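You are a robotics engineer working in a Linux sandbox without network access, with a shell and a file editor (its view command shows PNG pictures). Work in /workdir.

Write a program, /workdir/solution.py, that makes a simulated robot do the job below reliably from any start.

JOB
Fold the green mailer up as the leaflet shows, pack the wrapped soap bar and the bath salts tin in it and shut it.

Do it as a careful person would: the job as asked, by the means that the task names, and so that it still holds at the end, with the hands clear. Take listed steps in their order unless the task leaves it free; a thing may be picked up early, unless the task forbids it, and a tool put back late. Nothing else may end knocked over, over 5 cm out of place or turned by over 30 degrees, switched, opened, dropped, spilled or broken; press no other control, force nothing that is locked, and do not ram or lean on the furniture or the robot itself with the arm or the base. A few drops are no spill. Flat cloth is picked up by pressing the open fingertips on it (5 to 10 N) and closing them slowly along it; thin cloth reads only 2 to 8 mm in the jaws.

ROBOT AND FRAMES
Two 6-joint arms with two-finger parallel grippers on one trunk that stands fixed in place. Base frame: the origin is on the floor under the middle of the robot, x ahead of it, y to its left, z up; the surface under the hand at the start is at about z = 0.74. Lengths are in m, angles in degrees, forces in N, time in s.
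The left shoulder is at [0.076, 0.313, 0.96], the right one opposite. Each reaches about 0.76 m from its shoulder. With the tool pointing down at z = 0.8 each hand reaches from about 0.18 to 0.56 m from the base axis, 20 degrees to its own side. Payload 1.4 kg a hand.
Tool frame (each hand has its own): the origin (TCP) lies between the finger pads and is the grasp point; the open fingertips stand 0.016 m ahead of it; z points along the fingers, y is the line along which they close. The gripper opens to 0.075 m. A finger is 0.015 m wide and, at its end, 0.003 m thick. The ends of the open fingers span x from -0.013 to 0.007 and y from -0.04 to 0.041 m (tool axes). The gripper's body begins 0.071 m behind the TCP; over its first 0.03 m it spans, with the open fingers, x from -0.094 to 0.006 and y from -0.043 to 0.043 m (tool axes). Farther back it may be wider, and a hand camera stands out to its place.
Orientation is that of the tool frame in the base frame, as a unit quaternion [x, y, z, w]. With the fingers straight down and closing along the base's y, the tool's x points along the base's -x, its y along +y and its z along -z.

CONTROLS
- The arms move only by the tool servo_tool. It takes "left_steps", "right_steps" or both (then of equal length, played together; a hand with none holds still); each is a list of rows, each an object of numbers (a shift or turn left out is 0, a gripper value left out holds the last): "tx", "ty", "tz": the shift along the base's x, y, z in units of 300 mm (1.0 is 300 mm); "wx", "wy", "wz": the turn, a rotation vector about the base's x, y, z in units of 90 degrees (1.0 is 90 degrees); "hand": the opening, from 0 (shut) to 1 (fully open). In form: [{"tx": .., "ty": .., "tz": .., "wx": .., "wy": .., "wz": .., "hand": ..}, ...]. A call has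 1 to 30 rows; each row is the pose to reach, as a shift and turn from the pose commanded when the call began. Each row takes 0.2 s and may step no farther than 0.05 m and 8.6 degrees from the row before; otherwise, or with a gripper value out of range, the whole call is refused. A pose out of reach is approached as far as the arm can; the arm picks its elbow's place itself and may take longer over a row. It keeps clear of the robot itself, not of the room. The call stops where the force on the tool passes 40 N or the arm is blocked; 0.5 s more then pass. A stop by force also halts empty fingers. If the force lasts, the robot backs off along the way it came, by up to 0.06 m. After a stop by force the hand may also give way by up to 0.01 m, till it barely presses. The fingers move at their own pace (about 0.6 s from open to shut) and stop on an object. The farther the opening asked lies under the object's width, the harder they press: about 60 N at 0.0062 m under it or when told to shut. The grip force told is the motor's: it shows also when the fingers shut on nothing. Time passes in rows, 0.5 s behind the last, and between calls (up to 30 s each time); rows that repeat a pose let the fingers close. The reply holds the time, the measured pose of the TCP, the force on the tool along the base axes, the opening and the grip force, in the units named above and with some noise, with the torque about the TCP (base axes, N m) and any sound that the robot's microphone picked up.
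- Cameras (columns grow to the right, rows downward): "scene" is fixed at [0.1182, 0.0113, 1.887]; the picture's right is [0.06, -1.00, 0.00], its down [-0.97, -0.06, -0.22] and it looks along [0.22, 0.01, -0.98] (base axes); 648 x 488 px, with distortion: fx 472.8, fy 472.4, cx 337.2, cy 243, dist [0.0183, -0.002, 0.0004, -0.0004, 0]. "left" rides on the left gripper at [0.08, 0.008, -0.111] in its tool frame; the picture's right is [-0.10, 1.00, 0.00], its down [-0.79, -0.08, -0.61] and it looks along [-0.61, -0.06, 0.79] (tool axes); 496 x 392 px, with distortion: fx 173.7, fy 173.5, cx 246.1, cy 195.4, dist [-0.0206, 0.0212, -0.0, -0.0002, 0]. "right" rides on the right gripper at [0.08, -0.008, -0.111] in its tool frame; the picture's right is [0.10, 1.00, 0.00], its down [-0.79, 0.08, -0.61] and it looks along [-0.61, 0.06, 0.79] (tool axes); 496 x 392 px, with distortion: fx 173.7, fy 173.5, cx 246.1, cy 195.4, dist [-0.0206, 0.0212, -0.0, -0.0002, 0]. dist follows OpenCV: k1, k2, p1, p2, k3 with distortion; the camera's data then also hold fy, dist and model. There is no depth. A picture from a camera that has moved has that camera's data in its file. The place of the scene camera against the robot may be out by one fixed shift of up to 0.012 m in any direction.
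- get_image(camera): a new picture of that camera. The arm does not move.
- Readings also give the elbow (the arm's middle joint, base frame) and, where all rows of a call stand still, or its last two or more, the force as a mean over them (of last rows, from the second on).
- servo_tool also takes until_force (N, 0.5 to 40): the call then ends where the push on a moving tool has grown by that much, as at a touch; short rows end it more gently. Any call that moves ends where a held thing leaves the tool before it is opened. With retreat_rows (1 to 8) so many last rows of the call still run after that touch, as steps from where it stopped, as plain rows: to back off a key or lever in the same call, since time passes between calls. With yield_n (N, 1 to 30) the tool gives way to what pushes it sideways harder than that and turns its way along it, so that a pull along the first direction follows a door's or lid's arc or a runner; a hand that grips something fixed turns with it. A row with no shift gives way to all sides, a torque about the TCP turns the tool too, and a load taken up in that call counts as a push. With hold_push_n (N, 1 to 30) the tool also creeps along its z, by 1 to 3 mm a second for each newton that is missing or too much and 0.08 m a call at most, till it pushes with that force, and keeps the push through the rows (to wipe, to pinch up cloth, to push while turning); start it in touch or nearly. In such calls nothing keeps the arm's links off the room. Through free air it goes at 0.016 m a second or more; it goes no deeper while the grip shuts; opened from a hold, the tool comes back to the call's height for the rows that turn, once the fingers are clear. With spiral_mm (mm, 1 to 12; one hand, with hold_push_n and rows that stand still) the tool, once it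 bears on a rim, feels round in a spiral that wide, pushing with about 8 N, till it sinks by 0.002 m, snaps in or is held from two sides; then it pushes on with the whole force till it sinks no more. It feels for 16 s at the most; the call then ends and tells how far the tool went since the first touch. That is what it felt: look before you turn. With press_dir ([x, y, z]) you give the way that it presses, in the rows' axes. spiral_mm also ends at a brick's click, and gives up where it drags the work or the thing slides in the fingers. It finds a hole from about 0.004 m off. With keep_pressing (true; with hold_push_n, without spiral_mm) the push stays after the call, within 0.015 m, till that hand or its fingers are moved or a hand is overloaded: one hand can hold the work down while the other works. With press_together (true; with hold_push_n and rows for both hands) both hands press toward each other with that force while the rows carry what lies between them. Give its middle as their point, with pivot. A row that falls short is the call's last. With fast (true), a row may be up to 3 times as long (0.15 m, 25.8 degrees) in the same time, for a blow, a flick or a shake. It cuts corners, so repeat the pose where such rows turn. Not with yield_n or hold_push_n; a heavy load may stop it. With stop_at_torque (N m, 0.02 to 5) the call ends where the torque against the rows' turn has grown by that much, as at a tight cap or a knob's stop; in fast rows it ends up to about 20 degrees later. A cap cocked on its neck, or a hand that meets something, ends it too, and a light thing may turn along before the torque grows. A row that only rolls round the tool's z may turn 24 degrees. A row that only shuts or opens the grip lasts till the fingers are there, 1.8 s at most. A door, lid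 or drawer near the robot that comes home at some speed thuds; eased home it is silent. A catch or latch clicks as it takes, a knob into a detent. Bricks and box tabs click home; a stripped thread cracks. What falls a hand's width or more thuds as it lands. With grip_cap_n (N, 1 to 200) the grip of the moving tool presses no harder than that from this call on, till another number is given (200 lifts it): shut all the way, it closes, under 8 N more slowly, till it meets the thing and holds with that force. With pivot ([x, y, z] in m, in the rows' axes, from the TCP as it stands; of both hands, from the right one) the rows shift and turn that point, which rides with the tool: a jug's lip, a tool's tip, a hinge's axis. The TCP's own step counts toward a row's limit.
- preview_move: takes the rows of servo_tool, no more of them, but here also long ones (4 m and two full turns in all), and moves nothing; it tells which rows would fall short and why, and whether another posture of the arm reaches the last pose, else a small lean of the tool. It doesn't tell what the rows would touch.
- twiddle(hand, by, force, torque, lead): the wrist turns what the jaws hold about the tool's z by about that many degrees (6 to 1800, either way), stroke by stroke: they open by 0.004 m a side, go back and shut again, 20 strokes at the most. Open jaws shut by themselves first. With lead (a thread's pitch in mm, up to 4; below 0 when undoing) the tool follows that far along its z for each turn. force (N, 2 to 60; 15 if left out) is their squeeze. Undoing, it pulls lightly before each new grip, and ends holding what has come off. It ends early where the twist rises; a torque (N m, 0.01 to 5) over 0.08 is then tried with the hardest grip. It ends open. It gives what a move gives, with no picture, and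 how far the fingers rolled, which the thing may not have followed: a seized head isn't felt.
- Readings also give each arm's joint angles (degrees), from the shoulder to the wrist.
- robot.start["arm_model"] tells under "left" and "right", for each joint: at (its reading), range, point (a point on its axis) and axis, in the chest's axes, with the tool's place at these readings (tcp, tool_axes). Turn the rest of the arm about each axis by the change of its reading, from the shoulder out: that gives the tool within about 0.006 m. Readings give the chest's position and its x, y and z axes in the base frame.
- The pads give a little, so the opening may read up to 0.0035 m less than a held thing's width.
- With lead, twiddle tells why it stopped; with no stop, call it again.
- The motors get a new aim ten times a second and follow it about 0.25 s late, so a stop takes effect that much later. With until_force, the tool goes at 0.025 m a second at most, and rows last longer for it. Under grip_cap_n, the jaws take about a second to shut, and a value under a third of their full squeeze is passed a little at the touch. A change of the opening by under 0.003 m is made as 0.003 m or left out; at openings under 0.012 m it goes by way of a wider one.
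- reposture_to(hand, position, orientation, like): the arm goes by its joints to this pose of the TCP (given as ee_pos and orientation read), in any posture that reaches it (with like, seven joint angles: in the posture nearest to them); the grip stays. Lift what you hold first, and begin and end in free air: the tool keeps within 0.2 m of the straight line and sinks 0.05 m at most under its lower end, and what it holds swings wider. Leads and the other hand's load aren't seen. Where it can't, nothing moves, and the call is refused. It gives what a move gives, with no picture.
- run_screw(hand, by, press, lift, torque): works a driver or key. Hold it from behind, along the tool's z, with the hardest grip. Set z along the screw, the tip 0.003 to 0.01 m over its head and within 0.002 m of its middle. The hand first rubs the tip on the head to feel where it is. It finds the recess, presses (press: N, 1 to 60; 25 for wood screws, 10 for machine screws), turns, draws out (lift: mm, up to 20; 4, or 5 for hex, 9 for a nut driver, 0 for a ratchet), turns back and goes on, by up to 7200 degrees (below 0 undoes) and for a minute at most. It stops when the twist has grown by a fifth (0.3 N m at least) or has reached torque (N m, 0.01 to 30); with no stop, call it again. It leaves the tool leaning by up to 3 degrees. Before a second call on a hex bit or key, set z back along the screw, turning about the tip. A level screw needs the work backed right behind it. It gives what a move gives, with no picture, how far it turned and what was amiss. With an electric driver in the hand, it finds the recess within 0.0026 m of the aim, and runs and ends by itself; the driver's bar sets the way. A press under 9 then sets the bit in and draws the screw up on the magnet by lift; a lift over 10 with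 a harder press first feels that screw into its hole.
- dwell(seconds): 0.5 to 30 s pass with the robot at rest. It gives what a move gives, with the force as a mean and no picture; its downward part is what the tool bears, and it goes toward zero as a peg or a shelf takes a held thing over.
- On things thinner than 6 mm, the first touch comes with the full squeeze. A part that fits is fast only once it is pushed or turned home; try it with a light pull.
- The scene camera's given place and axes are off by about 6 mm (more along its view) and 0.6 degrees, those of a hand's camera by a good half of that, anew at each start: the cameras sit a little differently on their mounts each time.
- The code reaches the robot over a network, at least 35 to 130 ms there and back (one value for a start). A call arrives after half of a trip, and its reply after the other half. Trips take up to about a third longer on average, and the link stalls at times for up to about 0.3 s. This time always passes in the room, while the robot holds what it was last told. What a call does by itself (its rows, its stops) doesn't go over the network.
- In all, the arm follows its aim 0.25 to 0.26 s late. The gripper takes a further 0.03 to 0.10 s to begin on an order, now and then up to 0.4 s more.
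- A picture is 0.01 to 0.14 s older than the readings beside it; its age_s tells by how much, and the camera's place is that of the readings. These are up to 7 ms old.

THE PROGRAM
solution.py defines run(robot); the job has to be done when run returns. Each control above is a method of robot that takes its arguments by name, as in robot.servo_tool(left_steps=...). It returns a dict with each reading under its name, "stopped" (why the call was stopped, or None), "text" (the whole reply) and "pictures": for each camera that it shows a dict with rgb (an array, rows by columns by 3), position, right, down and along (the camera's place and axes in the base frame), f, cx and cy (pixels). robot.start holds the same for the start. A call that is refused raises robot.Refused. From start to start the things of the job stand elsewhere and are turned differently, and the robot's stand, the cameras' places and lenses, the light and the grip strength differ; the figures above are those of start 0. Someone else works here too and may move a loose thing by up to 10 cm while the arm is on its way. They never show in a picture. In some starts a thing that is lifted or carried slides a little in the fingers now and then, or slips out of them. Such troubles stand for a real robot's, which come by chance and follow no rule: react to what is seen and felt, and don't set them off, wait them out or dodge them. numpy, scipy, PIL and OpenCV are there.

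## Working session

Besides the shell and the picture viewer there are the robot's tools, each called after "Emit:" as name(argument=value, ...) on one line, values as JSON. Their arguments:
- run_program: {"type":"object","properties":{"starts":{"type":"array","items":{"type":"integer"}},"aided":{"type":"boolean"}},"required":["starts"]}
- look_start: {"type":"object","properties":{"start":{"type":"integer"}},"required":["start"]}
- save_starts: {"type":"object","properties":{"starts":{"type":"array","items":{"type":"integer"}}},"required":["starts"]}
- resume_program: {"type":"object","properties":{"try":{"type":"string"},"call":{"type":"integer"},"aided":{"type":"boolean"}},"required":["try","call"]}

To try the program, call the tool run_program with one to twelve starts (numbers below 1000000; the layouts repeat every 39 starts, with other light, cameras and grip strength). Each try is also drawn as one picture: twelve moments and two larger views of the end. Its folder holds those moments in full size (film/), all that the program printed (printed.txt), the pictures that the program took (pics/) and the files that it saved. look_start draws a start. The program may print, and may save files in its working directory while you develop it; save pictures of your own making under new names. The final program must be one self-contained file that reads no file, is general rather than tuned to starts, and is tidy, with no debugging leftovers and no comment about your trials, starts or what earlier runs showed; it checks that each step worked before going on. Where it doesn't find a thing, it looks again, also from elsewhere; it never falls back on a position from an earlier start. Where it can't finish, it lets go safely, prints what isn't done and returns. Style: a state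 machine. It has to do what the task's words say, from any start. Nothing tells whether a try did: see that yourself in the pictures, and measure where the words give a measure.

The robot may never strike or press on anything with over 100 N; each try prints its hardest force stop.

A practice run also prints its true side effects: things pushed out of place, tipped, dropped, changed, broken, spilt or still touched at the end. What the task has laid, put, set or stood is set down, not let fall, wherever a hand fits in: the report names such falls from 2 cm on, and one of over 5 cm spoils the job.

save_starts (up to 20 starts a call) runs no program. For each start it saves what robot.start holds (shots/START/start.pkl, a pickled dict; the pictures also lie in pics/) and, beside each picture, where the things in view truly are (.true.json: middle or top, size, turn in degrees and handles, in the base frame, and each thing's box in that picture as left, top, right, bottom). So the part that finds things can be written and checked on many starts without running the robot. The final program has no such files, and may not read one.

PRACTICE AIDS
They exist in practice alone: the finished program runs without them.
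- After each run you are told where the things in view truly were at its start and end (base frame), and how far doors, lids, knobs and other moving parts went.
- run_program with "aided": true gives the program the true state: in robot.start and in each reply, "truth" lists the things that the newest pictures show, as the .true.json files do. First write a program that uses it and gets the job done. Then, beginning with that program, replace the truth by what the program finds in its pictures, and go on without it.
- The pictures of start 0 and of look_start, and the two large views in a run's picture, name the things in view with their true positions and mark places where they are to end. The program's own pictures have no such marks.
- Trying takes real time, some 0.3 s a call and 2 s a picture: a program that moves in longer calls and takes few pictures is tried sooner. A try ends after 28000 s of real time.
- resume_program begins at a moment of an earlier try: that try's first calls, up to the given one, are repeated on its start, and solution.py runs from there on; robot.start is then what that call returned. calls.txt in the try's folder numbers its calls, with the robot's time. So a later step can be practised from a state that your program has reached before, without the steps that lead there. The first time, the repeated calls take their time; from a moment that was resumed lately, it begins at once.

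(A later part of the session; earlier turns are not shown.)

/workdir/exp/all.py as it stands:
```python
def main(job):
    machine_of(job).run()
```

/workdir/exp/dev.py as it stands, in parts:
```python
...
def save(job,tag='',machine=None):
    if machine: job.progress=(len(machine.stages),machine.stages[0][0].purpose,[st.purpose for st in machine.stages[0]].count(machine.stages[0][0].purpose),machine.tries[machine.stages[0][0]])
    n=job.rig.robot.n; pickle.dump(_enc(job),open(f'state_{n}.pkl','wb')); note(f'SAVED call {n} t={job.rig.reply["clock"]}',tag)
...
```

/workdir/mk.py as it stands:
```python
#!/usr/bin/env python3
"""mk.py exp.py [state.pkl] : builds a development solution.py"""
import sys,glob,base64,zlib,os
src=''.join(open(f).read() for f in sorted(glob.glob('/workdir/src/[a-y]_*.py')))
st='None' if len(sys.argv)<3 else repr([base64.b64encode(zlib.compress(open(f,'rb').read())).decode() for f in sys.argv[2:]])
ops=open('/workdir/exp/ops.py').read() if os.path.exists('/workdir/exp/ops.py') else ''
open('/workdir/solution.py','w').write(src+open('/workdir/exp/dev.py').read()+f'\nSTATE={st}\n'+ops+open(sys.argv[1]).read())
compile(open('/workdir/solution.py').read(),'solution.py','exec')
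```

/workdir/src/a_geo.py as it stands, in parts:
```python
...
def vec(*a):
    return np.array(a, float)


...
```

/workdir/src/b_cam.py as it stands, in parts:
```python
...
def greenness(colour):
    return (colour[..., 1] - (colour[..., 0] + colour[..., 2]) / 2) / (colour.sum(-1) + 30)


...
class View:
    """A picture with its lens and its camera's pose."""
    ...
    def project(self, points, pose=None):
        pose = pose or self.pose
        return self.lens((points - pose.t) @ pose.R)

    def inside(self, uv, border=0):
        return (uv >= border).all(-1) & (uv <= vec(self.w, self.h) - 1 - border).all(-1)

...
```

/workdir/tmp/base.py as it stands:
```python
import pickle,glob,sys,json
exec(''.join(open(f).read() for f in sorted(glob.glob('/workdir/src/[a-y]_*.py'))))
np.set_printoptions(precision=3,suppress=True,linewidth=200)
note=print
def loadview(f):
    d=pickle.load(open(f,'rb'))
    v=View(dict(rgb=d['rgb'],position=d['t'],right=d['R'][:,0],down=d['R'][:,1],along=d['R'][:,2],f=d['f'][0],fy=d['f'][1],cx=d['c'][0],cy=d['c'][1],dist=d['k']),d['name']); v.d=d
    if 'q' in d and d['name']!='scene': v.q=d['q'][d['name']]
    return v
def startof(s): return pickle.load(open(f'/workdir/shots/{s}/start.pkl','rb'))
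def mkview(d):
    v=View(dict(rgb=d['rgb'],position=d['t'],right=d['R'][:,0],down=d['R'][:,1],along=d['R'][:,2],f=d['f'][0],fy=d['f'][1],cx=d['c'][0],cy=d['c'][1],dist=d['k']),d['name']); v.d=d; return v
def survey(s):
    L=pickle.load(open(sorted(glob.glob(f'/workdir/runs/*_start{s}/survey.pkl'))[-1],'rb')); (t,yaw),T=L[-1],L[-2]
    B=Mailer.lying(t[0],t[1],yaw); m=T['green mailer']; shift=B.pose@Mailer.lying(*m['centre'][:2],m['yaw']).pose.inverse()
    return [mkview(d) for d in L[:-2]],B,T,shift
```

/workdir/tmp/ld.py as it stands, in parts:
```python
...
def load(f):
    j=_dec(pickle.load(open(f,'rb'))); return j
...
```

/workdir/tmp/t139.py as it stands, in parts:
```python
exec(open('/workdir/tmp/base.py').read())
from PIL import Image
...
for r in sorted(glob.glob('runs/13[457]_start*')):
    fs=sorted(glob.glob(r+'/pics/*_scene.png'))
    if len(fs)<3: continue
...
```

Emit:
run_program(starts=[58,59,60,61,62,63,64,66,67,68])

```text
start 58: the program ran to its end; ended at 1285 s after 581 calls; force stops 1, the hardest at 40 N; side effects: none; picture: runs/139_start58/film.png
truly, at the start (base frame, m): green mailer middle [0.264, 0.1, 0.741], turned -78.0 degrees; wrapped soap bar middle [0.597, 0.202, 0.749], turned 145.0 degrees; green mailer inside top [0.268, 0.101, 0.742], turned -78.0 degrees; bath salts tin middle [0.433, -0.178, 0.749], turned 145.0 degrees; green mailer left back ear middle [0.324, 0.229, 0.741], turned to 0.0 degrees (shut 90.0, open 0.0); green mailer left outer wall middle [0.238, 0.22, 0.741], turned to -0.0 degrees (shut 90.0, open 0.0); green mailer left wall top middle [0.231, 0.252, 0.741], turned to 0.0 degrees (shut 90.0, open 0.0); green mailer left lid wing middle [0.412, 0.241, 0.741], turned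 to 0.0 degrees (shut 90.0, open 0.0); green mailer left inner wall middle [0.224, 0.284, 0.741], turned to 0.0 degrees (shut 90.0, open 0.0); green mailer back wall middle [0.349, 0.119, 0.741], turned to -0.0 degrees (shut 90.0, open 0.0); green mailer lid middle [0.433, 0.137, 0.741], turned to -0.0 degrees (shut 90.0, open 0.0); green mailer left front ear middle [0.157, 0.193, 0.741], turned to -0.0 degrees (shut 90.0, open 0.0); green mailer front wall middle [0.18, 0.082, 0.741], turned to 0.0 degrees (shut 90.0, open 0.0); green mailer tuck flap middle [0.514, 0.155, 0.741], turned to -0.0 degrees (shut 90.0, open 0.0); green mailer right back ear middle [0.372, 0.008, 0.741], turned to 0.0 degrees (shut 90.0, open 0.0); green mailer right lid wing middle [0.457, 0.034, 0.741], turned to 0.0 degrees (shut 90.0, open 0.0)
truly, at the end (base frame, m): green mailer left wall top middle [0.402, 0.096, 0.803], turned to 96.0 degrees (shut 90.0, open 0.0); green mailer left outer wall middle [0.402, 0.098, 0.772], turned to 89.6 degrees (shut 90.0, open 0.0); green mailer left inner wall middle [0.402, 0.093, 0.772], turned to 83.7 degrees (shut 90.0, open 0.0); green mailer right wall top middle [0.406, -0.082, 0.803], turned to 89.5 degrees (shut 90.0, open 0.0); green mailer right outer wall middle [0.406, -0.084, 0.772], turned to 89.6 degrees (shut 90.0, open 0.0); green mailer right inner wall middle [0.406, -0.079, 0.773], turned to 89.8 degrees (shut 90.0, open 0.0); green mailer right lid wing middle [0.406, -0.074, 0.778], turned to 94.1 degrees (shut 90.0, open 0.0); green mailer front wall middle [0.348, 0.006, 0.772], turned to 89.4 degrees (shut 90.0, open 0.0); green mailer lid middle [0.405, 0.007, 0.801], turned to 91.5 degrees (shut 90.0, open 0.0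); leaflet middle [0.663, -0.255, 0.873], turned -86.0 degrees; green mailer back wall middle [0.46, 0.008, 0.772], turned to 90.7 degrees (shut 90.0, open 0.0)
truly, parts that move: green mailer left back ear turns from 90 (shut) to 0 (open) degrees: 0 at the start, -79.7 to 157.7 on the way, 89.5 at the end; green mailer left outer wall turns from 90 (shut) to 0 (open) degrees: -0 at the start, -0.1 to 90.5 on the way, 89.6 at the end; green mailer left wall top turns from 90 (shut) to 0 (open) degrees: 0 at the start, -0.7 to 105.7 on the way, 96 at the end; green mailer left lid wing turns from 90 (shut) to 0 (open) degrees: 0 at the start, 0 to 164.6 on the way, 97.1 at the end; green mailer left inner wall turns from 90 (shut) to 0 (open) degrees: 0 at the start, 0 to 107 on the way, 83.7 at the end; green mailer back wall turns from 90 (shut) to 0 (open) degrees: -0 at the start, -0.1 to 164 on the way, 90.7 at the end; green mailer lid turns from 90 (shut) to 0 (open) degrees: -0 at the start, -69 to 91.5 on the way, 91.5 at the end; green mailer left front ear turns from 90 (shut) to 0 (open) degrees: -0 at the start, -51.5 to 161.2 on the way, 89.5 at the end
Done: the mailer is folded, packed and shut.

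start 59: the program ran to its end; ended at 1149 s after 525 calls; force stops 0; side effects: none; picture: runs/139_start59/film.png
truly, at the start (base frame, m): green mailer middle [0.387, 0.005, 0.741], turned -104.0 degrees; wrapped soap bar middle [0.604, 0.157, 0.749], turned 38.0 degrees; green mailer inside top [0.39, 0.004, 0.742], turned -104.0 degrees; bath salts tin middle [0.572, -0.371, 0.749], turned 123.0 degrees; green mailer left inner wall middle [0.431, 0.188, 0.741], turned to 0.0 degrees (shut 90.0, open 0.0); green mailer left front ear middle [0.331, 0.135, 0.741], turned to -0.0 degrees (shut 90.0, open 0.0); green mailer left wall top middle [0.424, 0.156, 0.741], turned to 0.0 degrees (shut 90.0, open 0.0); green mailer right inner wall middle [0.342, -0.178, 0.741], turned to 0.0 degrees (shut 90.0, open 0.0); green mailer left outer wall middle [0.416, 0.123, 0.741], turned to -0.0 degrees (shut 90.0, open 0.0); green mailer right wall top middle [0.35, -0.146, 0.741], turned to 0.0 degrees (shut 90.0, open 0.0)
truly, at the end (base frame, m): green mailer middle [0.416, 0.024, 0.741], turned -84.0 degrees; green mailer left wall top middle [0.407, 0.112, 0.803], turned to 90.2 degrees (shut 90.0, open 0.0); green mailer left outer wall middle [0.407, 0.114, 0.772], turned to 89.6 degrees (shut 90.0, open 0.0); green mailer left inner wall middle [0.407, 0.109, 0.773], turned to 89.5 degrees (shut 90.0, open 0.0); green mailer right wall top middle [0.425, -0.065, 0.803], turned to 88.3 degrees (shut 90.0, open 0.0); green mailer right outer wall middle [0.425, -0.067, 0.772], turned to 89.6 degrees (shut 90.0, open 0.0); green mailer right inner wall middle [0.425, -0.062, 0.773], turned to 91.3 degrees (shut 90.0, open 0.0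); green mailer lid middle [0.417, 0.024, 0.801], turned to 91.5 degrees (shut 90.0, open 0.0); green mailer front wall middle [0.36, 0.018, 0.772], turned to 89.4 degrees (shut 90.0, open 0.0); green mailer tuck flap middle [0.362, 0.018, 0.771], turned to 88.1 degrees (shut 90.0, open 0.0); green mailer back wall middle [0.471, 0.029, 0.772], turned to 90.7 degrees (shut 90.0, open 0.0)
truly, parts that move: green mailer left inner wall turns from 90 (shut) to 0 (open) degrees: 0 at the start, 0 to 108.1 on the way, 89.5 at the end; green mailer left front ear turns from 90 (shut) to 0 (open) degrees: -0 at the start, -48.2 to 164.3 on the way, 89.5 at the end; green mailer left wall top turns from 90 (shut) to 0 (open) degrees: 0 at the start, -0.5 to 101.2 on the way, 90.2 at the end; green mailer right inner wall turns from 90 (shut) to 0 (open) degrees: 0 at the start, 0 to 107.7 on the way, 91.3 at the end; green mailer left outer wall turns from 90 (shut) to 0 (open) degrees: -0 at the start, -0.1 to 90.4 on the way, 89.6 at the end; green mailer right wall top turns from 90 (shut) to 0 (open) degrees: 0 at the start, -0.4 to 101.6 on the way, 88.3 at the end; green mailer right outer wall turns from 90 (shut) to 0 (open) degrees: -0 at the start, -0.1 to 90.4 on the way, 89.6 at the end; green mailer right front ear turns from 90 (shut) to 0 (open) degrees: -0 at the start, -48.2 to 159 on the way, 89.5 at the end
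Done: the mailer is folded, packed and shut.

start 60: the program ran to its end; ended at 1235 s after 581 calls; force stops 0; side effects: none; picture: runs/139_start60/film.png
truly, at the start (base frame, m): green mailer middle [0.468, 0.078, 0.741], turned -105.0 degrees; wrapped soap bar middle [0.634, 0.203, 0.749], turned -14.0 degrees; green mailer inside top [0.472, 0.077, 0.742], turned -105.0 degrees; bath salts tin middle [0.556, -0.197, 0.749], turned 159.0 degrees; green mailer left front ear middle [0.415, 0.21, 0.741], turned to -0.0 degrees (shut 90.0, open 0.0); green mailer front wall middle [0.385, 0.101, 0.741], turned to 0.0 degrees (shut 90.0, open 0.0); green mailer left outer wall middle [0.5, 0.196, 0.741], turned to 0.0 degrees (shut 90.0, open 0.0); green mailer left wall top middle [0.509, 0.228, 0.741], turned to -0.0 degrees (shut 90.0, open 0.0); green mailer left inner wall middle [0.517, 0.26, 0.741], turned to -0.0 degrees (shut 90.0, open 0.0); green mailer right front ear middle [0.357, -0.009, 0.741], turned to -0.0 degrees (shut 90.0, open 0.0); green mailer left back ear middle [0.58, 0.165, 0.741], turned to -0.0 degrees (shut 90.0, open 0.0); green mailer back wall middle [0.553, 0.055, 0.741], turned to -0.0 degrees (shut 90.0, open 0.0); green mailer right outer wall middle [0.437, -0.04, 0.741], turned to 0.0 degrees (shut 90.0, open 0.0); green mailer right wall top middle [0.428, -0.072, 0.741], turned to -0.0 degrees (shut 90.0, open 0.0); green mailer right back ear middle [0.521, -0.053, 0.741], turned to 0.0 degrees (shut 90.0, open 0.0); green mailer right inner wall middle [0.42, -0.104, 0.741], turned to -0.0 degrees (shut 90.0, open 0.0)
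truly, at the end (base frame, m): green mailer left wall top middle [0.408, 0.093, 0.803], turned to 90.2 degrees (shut 90.0, open 0.0); green mailer left outer wall middle [0.408, 0.095, 0.772], turned to 89.6 degrees (shut 90.0, open 0.0); green mailer left inner wall middle [0.408, 0.091, 0.773], turned to 89.6 degrees (shut 90.0, open 0.0); green mailer right wall top middle [0.415, -0.084, 0.803], turned to 88.3 degrees (shut 90.0, open 0.0); green mailer right outer wall middle [0.415, -0.086, 0.772], turned to 89.6 degrees (shut 90.0, open 0.0); green mailer right inner wall middle [0.415, -0.081, 0.773], turned to 91.3 degrees (shut 90.0, open 0.0); green mailer lid middle [0.412, 0.005, 0.801], turned to 91.5 degrees (shut 90.0, open 0.0); green mailer front wall middle [0.355, 0.002, 0.772], turned to 89.4 degrees (shut 90.0, open 0.0); green mailer tuck flap middle [0.357, 0.002, 0.771], turned to 88.1 degrees (shut 90.0, open 0.0); green mailer back wall middle [0.467, 0.007, 0.772], turned to 90.7 degrees (shut 90.0, open 0.0)
truly, parts that move: green mailer left front ear turns from 90 (shut) to 0 (open) degrees: -0 at the start, -54.1 to 161.7 on the way, 89.5 at the end; green mailer front wall turns from 90 (shut) to 0 (open) degrees: 0 at the start, 0 to 157.8 on the way, 89.4 at the end; green mailer left outer wall turns from 90 (shut) to 0 (open) degrees: 0 at the start, -0.1 to 90.4 on the way, 89.6 at the end; green mailer left wall top turns from 90 (shut) to 0 (open) degrees: -0 at the start, -0.4 to 101.2 on the way, 90.2 at the end; green mailer left inner wall turns from 90 (shut) to 0 (open) degrees: -0 at the start, -0 to 107.4 on the way, 89.6 at the end; green mailer right front ear turns from 90 (shut) to 0 (open) degrees: -0 at the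 start, -59.9 to 167.4 on the way, 89.5 at the end; green mailer left back ear turns from 90 (shut) to 0 (open) degrees: -0 at the start, -50.5 to 158.4 on the way, 89.5 at the end; green mailer back wall turns from 90 (shut) to 0 (open) degrees: -0 at the start, -0.1 to 155.3 on the way, 90.7 at the end
Done: the mailer is folded, packed and shut.

start 61: the program ran to its end; ended at 1242 s after 573 calls; force stops 0; side effects: none; picture: runs/139_start61/film.png
truly, at the start (base frame, m): green mailer middle [0.401, -0.072, 0.741], turned -126.0 degrees; wrapped soap bar middle [0.466, 0.11, 0.751], turned -22.0 degrees; green mailer inside top [0.404, -0.074, 0.742], turned -126.0 degrees; bath salts tin middle [0.467, -0.299, 0.75], turned -142.0 degrees; green mailer right back ear middle [0.403, -0.214, 0.741], turned to -0.0 degrees (shut 90.0, open 0.0); green mailer right wall top middle [0.309, -0.197, 0.741], turned to -0.0 degrees (shut 90.0, open 0.0); green mailer right inner wall middle [0.289, -0.224, 0.741], turned to -0.0 degrees (shut 90.0, open 0.0); green mailer right lid wing middle [0.479, -0.26, 0.741], turned to -0.0 degrees (shut 90.0, open 0.0); green mailer right outer wall middle [0.329, -0.17, 0.741], turned to -0.0 degrees (shut 90.0, open 0.0); green mailer back wall middle [0.471, -0.124, 0.741], turned to -0.0 degrees (shut 90.0, open 0.0); green mailer lid middle [0.54, -0.174, 0.741], turned to 0.0 degrees (shut 90.0, open 0.0); green mailer right front ear middle [0.265, -0.113, 0.741], turned to -0.0 degrees (shut 90.0, open 0.0); green mailer tuck flap middle [0.607, -0.223, 0.741], turned to 0.0 degrees (shut 90.0, open 0.0); green mailer front wall middle [0.331, -0.021, 0.741], turned to 0.0 degrees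 (shut 90.0, open 0.0); green mailer left back ear middle [0.537, -0.031, 0.741], turned to -0.0 degrees (shut 90.0, open 0.0); green mailer left lid wing middle [0.604, -0.09, 0.741], turned to 0.0 degrees (shut 90.0, open 0.0)
truly, at the end (base frame, m): green mailer left wall top middle [0.424, 0.098, 0.803], turned to 91.2 degrees (shut 90.0, open 0.0); green mailer right wall top middle [0.406, -0.079, 0.803], turned to 88.3 degrees (shut 90.0, open 0.0); green mailer left outer wall middle [0.424, 0.1, 0.772], turned to 89.6 degrees (shut 90.0, open 0.0); green mailer left inner wall middle [0.424, 0.095, 0.772], turned to 88.5 degrees (shut 90.0, open 0.0); green mailer right outer wall middle [0.406, -0.081, 0.772], turned to 89.6 degrees (shut 90.0, open 0.0); green mailer right inner wall middle [0.406, -0.076, 0.773], turned to 91.0 degrees (shut 90.0, open 0.0); green mailer front wall middle [0.359, 0.015, 0.772], turned to 89.4 degrees (shut 90.0, open 0.0); green mailer lid middle [0.415, 0.009, 0.801], turned to 91.5 degrees (shut 90.0, open 0.0); green mailer back wall middle [0.47, 0.004, 0.772], turned to 90.7 degrees (shut 90.0, open 0.0)
truly, parts that move: green mailer right back ear turns from 90 (shut) to 0 (open) degrees: -0 at the start, -82 to 153.9 on the way, 89.5 at the end; green mailer right wall top turns from 90 (shut) to 0 (open) degrees: -0 at the start, -0.8 to 89.6 on the way, 88.3 at the end; green mailer right inner wall turns from 90 (shut) to 0 (open) degrees: -0 at the start, -0.1 to 114.5 on the way, 91 at the end; green mailer right lid wing turns from 90 (shut) to 0 (open) degrees: -0 at the start, -0 to 163.5 on the way, 96.5 at the end; green mailer right outer wall turns from 90 (shut) to 0 (open) degrees: -0 at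 the start, -0.1 to 90.4 on the way, 89.6 at the end; green mailer back wall turns from 90 (shut) to 0 (open) degrees: -0 at the start, -0.1 to 165 on the way, 90.7 at the end; green mailer lid turns from 90 (shut) to 0 (open) degrees: 0 at the start, -70.1 to 91.5 on the way, 91.5 at the end; green mailer right front ear turns from 90 (shut) to 0 (open) degrees: -0 at the start, -58.3 to 164.2 on the way, 89.6 at the end
Done: the mailer is folded, packed and shut.

start 62: the program ran to its end; ended at 1141 s after 540 calls; force stops 0; side effects: none; picture: runs/139_start62/film.png
truly, at the start (base frame, m): green mailer middle [0.386, 0.018, 0.741], turned -56.0 degrees; wrapped soap bar middle [0.417, 0.292, 0.749], turned 95.0 degrees; green mailer inside top [0.389, 0.02, 0.742], turned -56.0 degrees; bath salts tin middle [0.485, -0.245, 0.749], turned -1.0 degrees; green mailer left inner wall middle [0.279, 0.173, 0.741], turned to 0.0 degrees (shut 90.0, open 0.0); green mailer left lid wing middle [0.469, 0.203, 0.741], turned to 0.0 degrees (shut 90.0, open 0.0); green mailer left back ear middle [0.392, 0.159, 0.741], turned to 0.0 degrees (shut 90.0, open 0.0); green mailer right front ear middle [0.379, -0.124, 0.741], turned to -0.0 degrees (shut 90.0, open 0.0); pen pot middle [0.71, 0.65, 0.789], turned -90.0 degrees; tape dispenser middle [0.71, 0.47, 0.776], turned -78.0 degrees; green mailer left wall top middle [0.298, 0.146, 0.741], turned to 0.0 degrees (shut 90.0, open 0.0)
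truly, at the end (base frame, m): green mailer middle [0.392, 0.025, 0.741], turned -85.0 degrees; green mailer left wall top middle [0.385, 0.114, 0.803], turned to 89.2 degrees (shut 90.0, open 0.0); green mailer left outer wall middle [0.384, 0.116, 0.772], turned to 89.6 degrees (shut 90.0, open 0.0); green mailer left inner wall middle [0.385, 0.111, 0.773], turned to 90.4 degrees (shut 90.0, open 0.0); green mailer right wall top middle [0.4, -0.063, 0.803], turned to 89.6 degrees (shut 90.0, open 0.0); green mailer right outer wall middle [0.4, -0.065, 0.772], turned to 89.6 degrees (shut 90.0, open 0.0); green mailer right inner wall middle [0.399, -0.06, 0.773], turned to 89.9 degrees (shut 90.0, open 0.0); green mailer right lid wing middle [0.399, -0.056, 0.778], turned to 92.8 degrees (shut 90.0, open 0.0); green mailer lid middle [0.393, 0.025, 0.801], turned to 91.5 degrees (shut 90.0, open 0.0); green mailer front wall middle [0.336, 0.02, 0.772], turned to 89.4 degrees (shut 90.0, open 0.0); green mailer back wall middle [0.448, 0.03, 0.772], turned to 90.7 degrees (shut 90.0, open 0.0); leaflet middle [0.687, -0.246, 0.873], turned -86.0 degrees
truly, parts that move: green mailer left inner wall turns from 90 (shut) to 0 (open) degrees: 0 at the start, 0 to 103.5 on the way, 90.4 at the end; green mailer left lid wing turns from 90 (shut) to 0 (open) degrees: 0 at the start, 0 to 157.2 on the way, 92.6 at the end; green mailer left back ear turns from 90 (shut) to 0 (open) degrees: 0 at the start, -79.2 to 155.9 on the way, 89.5 at the end; green mailer right front ear turns from 90 (shut) to 0 (open) degrees: -0 at the start, -14.4 to 161.9 on the way, 89.5 at the end; green mailer left wall top turns from 90 (shut) to 0 (open) degrees: 0 at the start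, -0.8 to 101.2 on the way, 89.2 at the end; green mailer left outer wall turns from 90 (shut) to 0 (open) degrees: -0 at the start, -0.1 to 90.4 on the way, 89.6 at the end; green mailer left front ear turns from 90 (shut) to 0 (open) degrees: -0 at the start, -14.4 to 163.3 on the way, 89.5 at the end; green mailer right inner wall turns from 90 (shut) to 0 (open) degrees: 0 at the start, 0 to 107.5 on the way, 89.9 at the end
Done: the mailer is folded, packed and shut.

start 63: the program ran to its end; ended at 1105 s after 508 calls; force stops 0; side effects: none; picture: runs/139_start63/film.png
truly, at the start (base frame, m): green mailer middle [0.445, 0.117, 0.741], turned -77.0 degrees; wrapped soap bar middle [0.507, 0.372, 0.749], turned 172.0 degrees; green mailer inside top [0.448, 0.118, 0.742], turned -77.0 degrees; bath salts tin middle [0.608, -0.143, 0.749], turned -78.0 degrees; green mailer left inner wall middle [0.401, 0.3, 0.741], turned to 0.0 degrees (shut 90.0, open 0.0); green mailer left wall top middle [0.409, 0.268, 0.741], turned to 0.0 degrees (shut 90.0, open 0.0); green mailer left outer wall middle [0.416, 0.235, 0.741], turned to -0.0 degrees (shut 90.0, open 0.0); green mailer left front ear middle [0.335, 0.207, 0.741], turned to -0.0 degrees (shut 90.0, open 0.0)
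truly, at the end (base frame, m): green mailer middle [0.401, 0.025, 0.741], turned -84.0 degrees; green mailer left wall top middle [0.392, 0.113, 0.803], turned to 91.5 degrees (shut 90.0, open 0.0); green mailer left outer wall middle [0.391, 0.115, 0.772], turned to 89.6 degrees (shut 90.0, open 0.0); green mailer left inner wall middle [0.392, 0.11, 0.772], turned to 88.3 degrees (shut 90.0, open 0.0); green mailer right wall top middle [0.411, -0.064, 0.803], turned to 88.0 degrees (shut 90.0, open 0.0); green mailer right outer wall middle [0.411, -0.066, 0.772], turned to 89.6 degrees (shut 90.0, open 0.0); green mailer right inner wall middle [0.41, -0.061, 0.773], turned to 91.5 degrees (shut 90.0, open 0.0); green mailer lid middle [0.402, 0.025, 0.801], turned to 91.5 degrees (shut 90.0, open 0.0); green mailer front wall middle [0.345, 0.019, 0.772], turned to 89.4 degrees (shut 90.0, open 0.0); green mailer back wall middle [0.456, 0.031, 0.772], turned to 90.7 degrees (shut 90.0, open 0.0)
truly, parts that move: green mailer left inner wall turns from 90 (shut) to 0 (open) degrees: 0 at the start, 0 to 106.9 on the way, 88.3 at the end; green mailer left wall top turns from 90 (shut) to 0 (open) degrees: 0 at the start, -0.5 to 101.6 on the way, 91.5 at the end; green mailer left outer wall turns from 90 (shut) to 0 (open) degrees: -0 at the start, -0.1 to 90.4 on the way, 89.6 at the end; green mailer left front ear turns from 90 (shut) to 0 (open) degrees: -0 at the start, -25.4 to 162.2 on the way, 89.5 at the end; green mailer left back ear turns from 90 (shut) to 0 (open) degrees: 0 at the start, -79.4 to 155.6 on the way, 89.5 at the end; green mailer front wall turns from 90 (shut) to 0 (open) degrees: 0 at the start, 0 to 148.3 on the way, 89.4 at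 the end; green mailer left lid wing turns from 90 (shut) to 0 (open) degrees: 0 at the start, 0 to 163.6 on the way, 96.5 at the end; green mailer back wall turns from 90 (shut) to 0 (open) degrees: -0 at the start, -0 to 163.8 on the way, 90.7 at the end
Done: the mailer is folded, packed and shut.

start 64: the program ran to its end; ended at 1109 s after 512 calls; force stops 2, the hardest at 40 N; side effects: none; picture: runs/139_start64/film.png
truly, at the start (base frame, m): green mailer middle [0.399, -0.019, 0.741], turned -70.0 degrees; wrapped soap bar middle [0.592, 0.227, 0.749], turned 13.0 degrees; green mailer inside top [0.403, -0.018, 0.742], turned -70.0 degrees; bath salts tin middle [0.544, -0.242, 0.749], turned -177.0 degrees; green mailer right front ear middle [0.358, -0.155, 0.741], turned to -0.0 degrees (shut 90.0, open 0.0); green mailer left inner wall middle [0.335, 0.158, 0.741], turned to 0.0 degrees (shut 90.0, open 0.0); green mailer right inner wall middle [0.463, -0.196, 0.741], turned to 0.0 degrees (shut 90.0, open 0.0); green mailer right wall top middle [0.452, -0.165, 0.741], turned to 0.0 degrees (shut 90.0, open 0.0); green mailer left wall top middle [0.346, 0.127, 0.741], turned to 0.0 degrees (shut 90.0, open 0.0); green mailer right outer wall middle [0.441, -0.134, 0.741], turned to -0.0 degrees (shut 90.0, open 0.0)
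truly, at the end (base frame, m): green mailer right wall top middle [0.408, -0.086, 0.803], turned to 89.1 degrees (shut 90.0, open 0.0); green mailer left wall top middle [0.4, 0.091, 0.803], turned to 89.9 degrees (shut 90.0, open 0.0); green mailer right outer wall middle [0.409, -0.088, 0.772], turned to 89.6 degrees (shut 90.0, open 0.0); green mailer left outer wall middle [0.4, 0.093, 0.772], turned to 89.6 degrees (shut 90.0, open 0.0); green mailer right inner wall middle [0.408, -0.083, 0.773], turned to 90.6 degrees (shut 90.0, open 0.0); green mailer left inner wall middle [0.4, 0.089, 0.773], turned to 89.9 degrees (shut 90.0, open 0.0); green mailer left lid wing middle [0.4, 0.083, 0.778], turned to 94.4 degrees (shut 90.0, open 0.0); green mailer front wall middle [0.348, 0.0, 0.772], turned to 89.4 degrees (shut 90.0, open 0.0); green mailer tuck flap middle [0.35, 0.0, 0.771], turned to 88.1 degrees (shut 90.0, open 0.0); green mailer lid middle [0.404, 0.003, 0.801], turned to 91.5 degrees (shut 90.0, open 0.0); green mailer back wall middle [0.46, 0.005, 0.772], turned to 90.7 degrees (shut 90.0, open 0.0)
truly, parts that move: green mailer right front ear turns from 90 (shut) to 0 (open) degrees: -0 at the start, -24.9 to 160 on the way, 89.5 at the end; green mailer left inner wall turns from 90 (shut) to 0 (open) degrees: 0 at the start, 0 to 108.8 on the way, 89.9 at the end; green mailer right inner wall turns from 90 (shut) to 0 (open) degrees: 0 at the start, 0 to 107.2 on the way, 90.6 at the end; green mailer right wall top turns from 90 (shut) to 0 (open) degrees: 0 at the start, -0.8 to 101.5 on the way, 89.1 at the end; green mailer left wall top turns from 90 (shut) to 0 (open) degrees: 0 at the start, -0.7 to 101.2 on the way, 89.9 at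 the end; green mailer right outer wall turns from 90 (shut) to 0 (open) degrees: -0 at the start, -0.1 to 90.4 on the way, 89.6 at the end; green mailer left outer wall turns from 90 (shut) to 0 (open) degrees: -0 at the start, -0.1 to 90.4 on the way, 89.6 at the end; green mailer left back ear turns from 90 (shut) to 0 (open) degrees: 0 at the start, -74.1 to 157.4 on the way, 89.5 at the end
Done: the mailer is folded, packed and shut.

start 66: the program ran to its end; ended at 1355 s after 641 calls; force stops 3, the hardest at 82 N; side effects: none; picture: runs/139_start66/film.png
truly, at the start (base frame, m): green mailer middle [0.319, -0.024, 0.741], turned -103.0 degrees; wrapped soap bar middle [0.546, 0.152, 0.749], turned 128.0 degrees; green mailer inside top [0.323, -0.025, 0.742], turned -103.0 degrees; bath salts tin middle [0.487, -0.415, 0.749], turned 4.0 degrees; green mailer right back ear middle [0.375, -0.154, 0.741], turned to 0.0 degrees (shut 90.0, open 0.0); green mailer right wall top middle [0.283, -0.175, 0.741], turned to 0.0 degrees (shut 90.0, open 0.0); green mailer right outer wall middle [0.29, -0.143, 0.741], turned to -0.0 degrees (shut 90.0, open 0.0); green mailer right inner wall middle [0.275, -0.207, 0.741], turned to 0.0 degrees (shut 90.0, open 0.0); green mailer right lid wing middle [0.463, -0.167, 0.741], turned to 0.0 degrees (shut 90.0, open 0.0); green mailer back wall middle [0.403, -0.044, 0.741], turned to -0.0 degrees (shut 90.0, open 0.0); green mailer right front ear middle [0.209, -0.114, 0.741], turned to -0.0 degrees (shut 90.0, open 0.0); green mailer lid middle [0.487, -0.064, 0.741], turned to -0.0 degrees (shut 90.0, open 0.0); green mailer front wall middle [0.234, -0.004, 0.741], turned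 to 0.0 degrees (shut 90.0, open 0.0); green mailer tuck flap middle [0.567, -0.083, 0.741], turned to -0.0 degrees (shut 90.0, open 0.0); green mailer left back ear middle [0.428, 0.066, 0.741], turned to 0.0 degrees (shut 90.0, open 0.0); green mailer left lid wing middle [0.513, 0.038, 0.741], turned to 0.0 degrees (shut 90.0, open 0.0)
truly, at the end (base frame, m): green mailer left wall top middle [0.38, 0.121, 0.803], turned to 87.8 degrees (shut 90.0, open 0.0); green mailer left outer wall middle [0.379, 0.123, 0.772], turned to 89.6 degrees (shut 90.0, open 0.0); green mailer left inner wall middle [0.38, 0.119, 0.773], turned to 92.0 degrees (shut 90.0, open 0.0); green mailer right wall top middle [0.42, -0.052, 0.803], turned to 88.4 degrees (shut 90.0, open 0.0); green mailer right outer wall middle [0.42, -0.054, 0.772], turned to 89.6 degrees (shut 90.0, open 0.0); green mailer right inner wall middle [0.419, -0.049, 0.773], turned to 91.2 degrees (shut 90.0, open 0.0); green mailer right lid wing middle [0.418, -0.044, 0.778], turned to 95.5 degrees (shut 90.0, open 0.0); green mailer lid middle [0.4, 0.035, 0.801], turned to 91.5 degrees (shut 90.0, open 0.0); green mailer front wall middle [0.345, 0.022, 0.772], turned to 89.3 degrees (shut 90.0, open 0.0); green mailer back wall middle [0.454, 0.047, 0.772], turned to 90.7 degrees (shut 90.0, open 0.0)
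truly, parts that move: green mailer right back ear turns from 90 (shut) to 0 (open) degrees: 0 at the start, -77.1 to 153.4 on the way, 89.5 at the end; green mailer right wall top turns from 90 (shut) to 0 (open) degrees: 0 at the start, -0.5 to 121.1 on the way, 88.4 at the end; green mailer right outer wall turns from 90 (shut) to 0 (open) degrees: -0 at the start, -0.1 to 90.5 on the way, 89.6 at the end; green mailer right inner wall turns from 90 (shut) to 0 (open) degrees: 0 at the start, -4.9 to 106 on the way, 91.2 at the end; green mailer right lid wing turns from 90 (shut) to 0 (open) degrees: 0 at the start, 0 to 162.1 on the way, 95.5 at the end; green mailer back wall turns from 90 (shut) to 0 (open) degrees: -0 at the start, -0 to 163.1 on the way, 90.7 at the end; green mailer right front ear turns from 90 (shut) to 0 (open) degrees: -0 at the start, -18.6 to 160 on the way, 89.5 at the end; green mailer lid turns from 90 (shut) to 0 (open) degrees: -0 at the start, -66 to 91.5 on the way, 91.5 at the end
Done: the mailer is folded, packed and shut.

start 67: the program ran to its end; ended at 1128 s after 530 calls; force stops 0; side effects: none; picture: runs/139_start67/film.png
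truly, at the start (base frame, m): green mailer middle [0.338, 0.06, 0.741], turned -121.0 degrees; wrapped soap bar middle [0.524, 0.141, 0.749], turned 94.0 degrees; green mailer inside top [0.341, 0.058, 0.742], turned -121.0 degrees; bath salts tin middle [0.45, -0.258, 0.749], turned 4.0 degrees; green mailer left front ear middle [0.323, 0.201, 0.741], turned to -0.0 degrees (shut 90.0, open 0.0); green mailer right back ear middle [0.353, -0.081, 0.741], turned to 0.0 degrees (shut 90.0, open 0.0); green mailer left outer wall middle [0.4, 0.165, 0.741], turned to -0.0 degrees (shut 90.0, open 0.0); green mailer right wall top middle [0.258, -0.073, 0.741], turned to 0.0 degrees (shut 90.0, open 0.0); green mailer right outer wall middle [0.275, -0.045, 0.741], turned to -0.0 degrees (shut 90.0, open 0.0); green mailer left wall top middle [0.418, 0.193, 0.741], turned to 0.0 degrees (shut 90.0, open 0.0); green mailer right inner wall middle [0.241, -0.101, 0.741], turned to 0.0 degrees (shut 90.0, open 0.0); green mailer left inner wall middle [0.434, 0.221, 0.741], turned to 0.0 degrees (shut 90.0, open 0.0); green mailer right lid wing middle [0.433, -0.12, 0.741], turned to 0.0 degrees (shut 90.0, open 0.0); green mailer front wall middle [0.263, 0.105, 0.741], turned to 0.0 degrees (shut 90.0, open 0.0); green mailer back wall middle [0.413, 0.015, 0.741], turned to -0.0 degrees (shut 90.0, open 0.0); green mailer left back ear middle [0.469, 0.113, 0.741], turned to 0.0 degrees (shut 90.0, open 0.0)
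truly, at the end (base frame, m): green mailer left wall top middle [0.395, 0.112, 0.803], turned to 89.4 degrees (shut 90.0, open 0.0); green mailer left outer wall middle [0.395, 0.114, 0.772], turned to 89.6 degrees (shut 90.0, open 0.0); green mailer left inner wall middle [0.395, 0.109, 0.773], turned to 90.4 degrees (shut 90.0, open 0.0); green mailer right wall top middle [0.421, -0.064, 0.803], turned to 88.6 degrees (shut 90.0, open 0.0); green mailer right outer wall middle [0.421, -0.066, 0.772], turned to 89.6 degrees (shut 90.0, open 0.0); green mailer right inner wall middle [0.42, -0.061, 0.773], turned to 91.0 degrees (shut 90.0, open 0.0); green mailer lid middle [0.408, 0.024, 0.801], turned to 91.5 degrees (shut 90.0, open 0.0); green mailer front wall middle [0.352, 0.016, 0.772], turned to 89.4 degrees (shut 90.0, open 0.0); leaflet middle [0.668, -0.377, 0.873], turned -106.0 degrees
truly, parts that move: green mailer left front ear turns from 90 (shut) to 0 (open) degrees: -0 at the start, -53.6 to 162.4 on the way, 89.5 at the end; green mailer right back ear turns from 90 (shut) to 0 (open) degrees: 0 at the start, -81.4 to 146.3 on the way, 89.5 at the end; green mailer left outer wall turns from 90 (shut) to 0 (open) degrees: -0 at the start, -0.1 to 90.4 on the way, 89.6 at the end; green mailer right wall top turns from 90 (shut) to 0 (open) degrees: 0 at the start, -0.5 to 100.1 on the way, 88.6 at the end; green mailer right outer wall turns from 90 (shut) to 0 (open) degrees: -0 at the start, -0.1 to 90.4 on the way, 89.6 at the end; green mailer left wall top turns from 90 (shut) to 0 (open) degrees: 0 at the start, -0.6 to 101.8 on the way, 89.4 at the end; green mailer right inner wall turns from 90 (shut) to 0 (open) degrees: 0 at the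 start, 0 to 107.4 on the way, 91 at the end; green mailer left inner wall turns from 90 (shut) to 0 (open) degrees: 0 at the start, 0 to 108.3 on the way, 90.4 at the end
Done: the mailer is folded, packed and shut.

start 68: the program ran to its end; ended at 1113 s after 532 calls; force stops 0; side effects: none; picture: runs/139_start68/film.png
truly, at the start (base frame, m): green mailer middle [0.392, 0.043, 0.741], turned -63.0 degrees; wrapped soap bar middle [0.487, 0.28, 0.75], turned -118.0 degrees; green mailer inside top [0.396, 0.045, 0.742], turned -63.0 degrees; bath salts tin middle [0.524, -0.18, 0.749], turned -5.0 degrees; leaflet middle [0.684, -0.384, 0.873], turned -91.0 degrees; green mailer left inner wall middle [0.308, 0.211, 0.741], turned to 0.0 degrees (shut 90.0, open 0.0); green mailer left wall top middle [0.322, 0.182, 0.741], turned to 0.0 degrees (shut 90.0, open 0.0); green mailer left outer wall middle [0.337, 0.152, 0.741], turned to 0.0 degrees (shut 90.0, open 0.0); green mailer left back ear middle [0.418, 0.183, 0.741], turned to 0.0 degrees (shut 90.0, open 0.0); green mailer left lid wing middle [0.5, 0.216, 0.741], turned to -0.0 degrees (shut 90.0, open 0.0); green mailer right inner wall middle [0.476, -0.125, 0.741], turned to 0.0 degrees (shut 90.0, open 0.0)
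truly, at the end (base frame, m): green mailer middle [0.389, 0.017, 0.741], turned -83.0 degrees; green mailer left wall top middle [0.379, 0.106, 0.803], turned to 90.4 degrees (shut 90.0, open 0.0); green mailer left outer wall middle [0.378, 0.108, 0.772], turned to 89.6 degrees (shut 90.0, open 0.0); green mailer left inner wall middle [0.379, 0.103, 0.772], turned to 89.4 degrees (shut 90.0, open 0.0); green mailer right wall top middle [0.4, -0.071, 0.803], turned to 90.5 degrees (shut 90.0, open 0.0); green mailer right outer wall middle [0.4, -0.073, 0.772], turned to 89.6 degrees (shut 90.0, open 0.0); green mailer right inner wall middle [0.399, -0.068, 0.772], turned to 88.9 degrees (shut 90.0, open 0.0); green mailer lid middle [0.39, 0.018, 0.801], turned to 91.5 degrees (shut 90.0, open 0.0); green mailer front wall middle [0.333, 0.011, 0.772], turned to 89.4 degrees (shut 90.0, open 0.0); green mailer back wall middle [0.444, 0.024, 0.772], turned to 90.7 degrees (shut 90.0, open 0.0); leaflet middle [0.692, -0.387, 0.873], turned -92.0 degrees
truly, parts that move: green mailer left inner wall turns from 90 (shut) to 0 (open) degrees: 0 at the start, -0.2 to 107.4 on the way, 89.4 at the end; green mailer left wall top turns from 90 (shut) to 0 (open) degrees: 0 at the start, -0.5 to 101.3 on the way, 90.4 at the end; green mailer left outer wall turns from 90 (shut) to 0 (open) degrees: 0 at the start, -0.1 to 90.4 on the way, 89.6 at the end; green mailer left back ear turns from 90 (shut) to 0 (open) degrees: 0 at the start, -78.5 to 155.6 on the way, 89.5 at the end; green mailer left lid wing turns from 90 (shut) to 0 (open) degrees: -0 at the start, -0 to 160.1 on the way, 94.2 at the end; green mailer right inner wall turns from 90 (shut) to 0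 (open) degrees: 0 at the start, -0.2 to 107.5 on the way, 88.9 at the end; green mailer left front ear turns from 90 (shut) to 0 (open) degrees: -0 at the start, -28 to 164.6 on the way, 89.5 at the end; green mailer right front ear turns from 90 (shut) to 0 (open) degrees: -0 at the start, -28 to 159.8 on the way, 89.5 at the end
Done: the mailer is folded, packed and shut.
```

```bash
cd /workdir && cmp solution.py old/final_139.py && for s in 58 64 66; do echo == $s; grep -n -i "stop" runs/139_start$s/calls.txt | cut -c1-260; done; head -5 runs/139_start66/calls.txt | cut -c1-300; ls runs/139_start66 runs/139_start66/film
```

```text
== 58
== 64
== 66
1 1.9 s servo_tool
2 2.0 s get_image
3 2.2 s get_image
4 2.3 s get_image
5 4.8 s servo_tool
runs/139_start66:
calls.txt
film
film.png
pics
printed.txt
solution.py

runs/139_start66/film:
00_0s.png
01_75s.png
02_223s.png
03_360s.png
04_476s.png
05_711s.png
06_827s.png
07_977s.png
08_1082s.png
09_1193s.png
10_1283s.png
11_1355s.png
```

View /workdir/runs/139_start66/film.png

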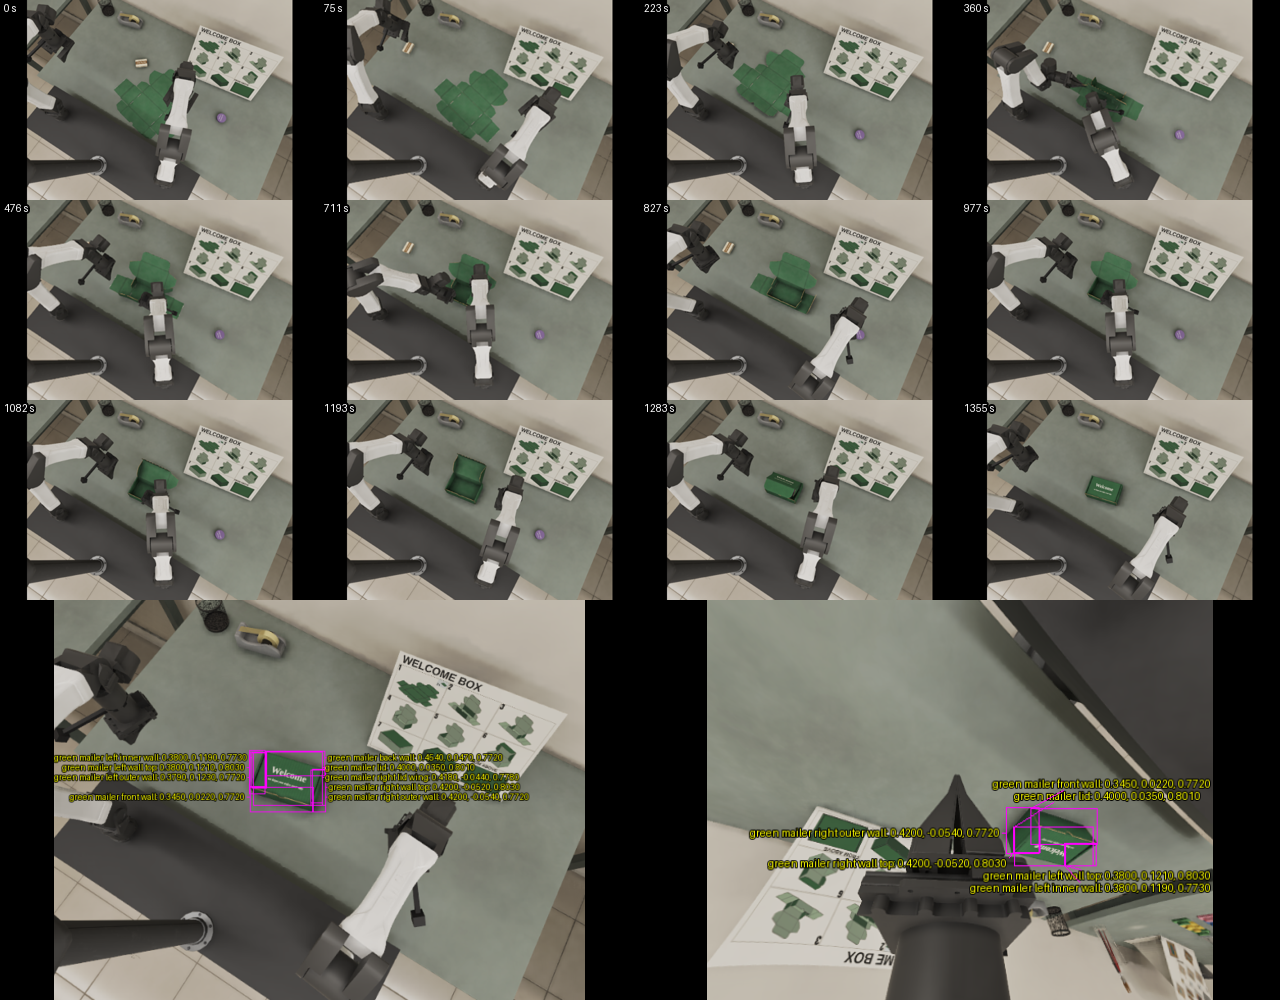

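```bash
cd /workdir && cat > tmp/inside.py <<'EOF'
exec(open('/workdir/tmp/base.py').read())
from PIL import Image
import os
tiles=[]
for r in sorted(glob.glob(f'runs/{sys.argv[1]}_start*')):
    fs=sorted(glob.glob(r+'/pics/*_scene.png'))
    pick=None
    for f in fs[::-1]:
        d=json.load(open(f.replace('.png','.json'))); d['rgb']=rgb=np.array(Image.open(f).convert('RGB')); v=View(d,'scene')
        u,w=v.project(vec(0.41,0.02,0.77)).astype(int)
        sub=v.soft[w-60:w+60,u-70:u+70]; g=np.median(v.soft[200:300,250:420].reshape(-1,3),0)
        m=(greenness(sub)<-0.025)&(sub[...,2]>sub[...,0]*0.95)&(sub.sum(-1)>130)
        if cv2.erode(m.astype(np.uint8),np.ones((4,4))).sum()>25: pick=f; break
    t=cv2.resize(rgb[w-60:w+60,u-70:u+70],None,fx=2.2,fy=2.2,interpolation=cv2.INTER_CUBIC)
    t=np.clip(t*1.3,0,255).astype(np.uint8)
    cv2.putText(t,r.split('_')[-1]+' '+os.path.basename(pick or 'none')[:3]+'/'+os.path.basename(fs[-1])[:3],(4,16),0,0.55,(255,255,0),1); tiles.append(t)
while len(tiles)%4: tiles.append(0*tiles[0])
Image.fromarray(np.vstack([np.hstack(tiles[i:i+4]) for i in range(0,len(tiles),4)])).save('tmp/inside.png')
EOF
OMP_NUM_THREADS=1 python3 tmp/inside.py 139; cut -d' ' -f4 runs/139_start66/calls.txt | sort | uniq -c; grep -n reposture runs/139_start*/calls.txt; cat runs/139_start66/pics/100_*.json 2>/dev/null | head -40
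```

```text
     11 dwell
    233 get_image
      6 reposture_to
    391 servo_tool
runs/139_start58/calls.txt:374:374 834.5 s reposture_to
runs/139_start58/calls.txt:375:375 835.3 s reposture_to
runs/139_start64/calls.txt:144:144 228.7 s reposture_to
runs/139_start64/calls.txt:145:145 229.5 s reposture_to
runs/139_start64/calls.txt:313:313 670.4 s reposture_to
runs/139_start64/calls.txt:314:314 671.1 s reposture_to
runs/139_start66/calls.txt:383:383 768.9 s reposture_to
runs/139_start66/calls.txt:384:384 769.8 s reposture_to
runs/139_start66/calls.txt:410:410 826.2 s reposture_to
runs/139_start66/calls.txt:411:411 827.0 s reposture_to
runs/139_start66/calls.txt:477:477 965.5 s reposture_to
runs/139_start66/calls.txt:478:478 966.3 s reposture_to
runs/139_start67/calls.txt:166:166 254.3 s reposture_to
runs/139_start67/calls.txt:167:167 255.2 s reposture_to
runs/139_start68/calls.txt:310:310 617.9 s reposture_to
runs/139_start68/calls.txt:311:311 618.6 s reposture_to
```

View /workdir/tmp/inside.png

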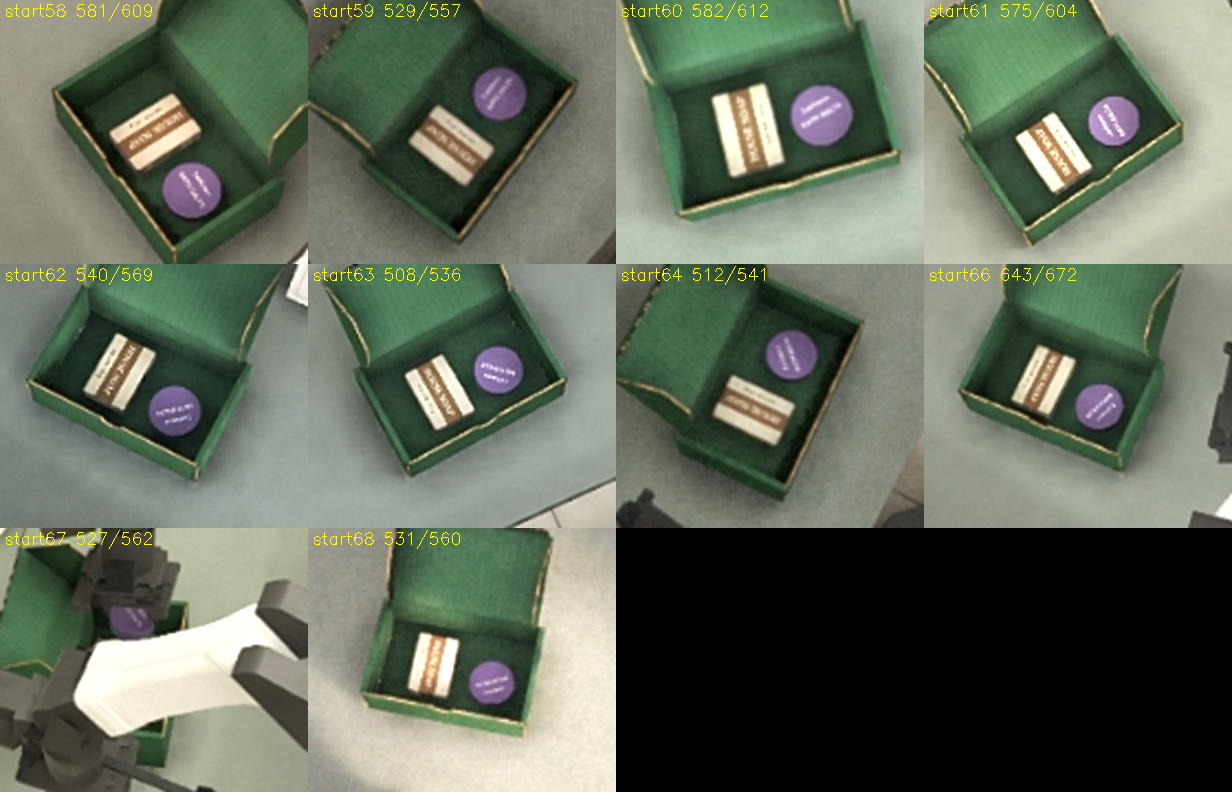

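```bash
cd /workdir && ls runs/139_start67/pics | grep png | awk -F_ '$1>=526 && $1<=540' | tr '\n' ' '; python3 - <<'EOF'
import glob,os,numpy as np,cv2
fs=[f for f in sorted(glob.glob('/workdir/runs/139_start67/pics/*.png')) if 528<=int(os.path.basename(f)[:3])<=536][:6]
T=[cv2.putText(cv2.resize(cv2.imread(f),(420,330)),os.path.basename(f),(4,16),0,0.55,(0,255,255),1) for f in fs]
while len(T)%3: T.append(0*T[0])
cv2.imwrite('/workdir/tmp/p.png',np.vstack([np.hstack(T[i:i+3]) for i in range(0,len(T),3)]))
EOF
./mk.py exp/all.py && echo built
```

```text
526_right.png 527_scene.png 530_right.png 532_left.png 533_right.png 534_scene.png built
```

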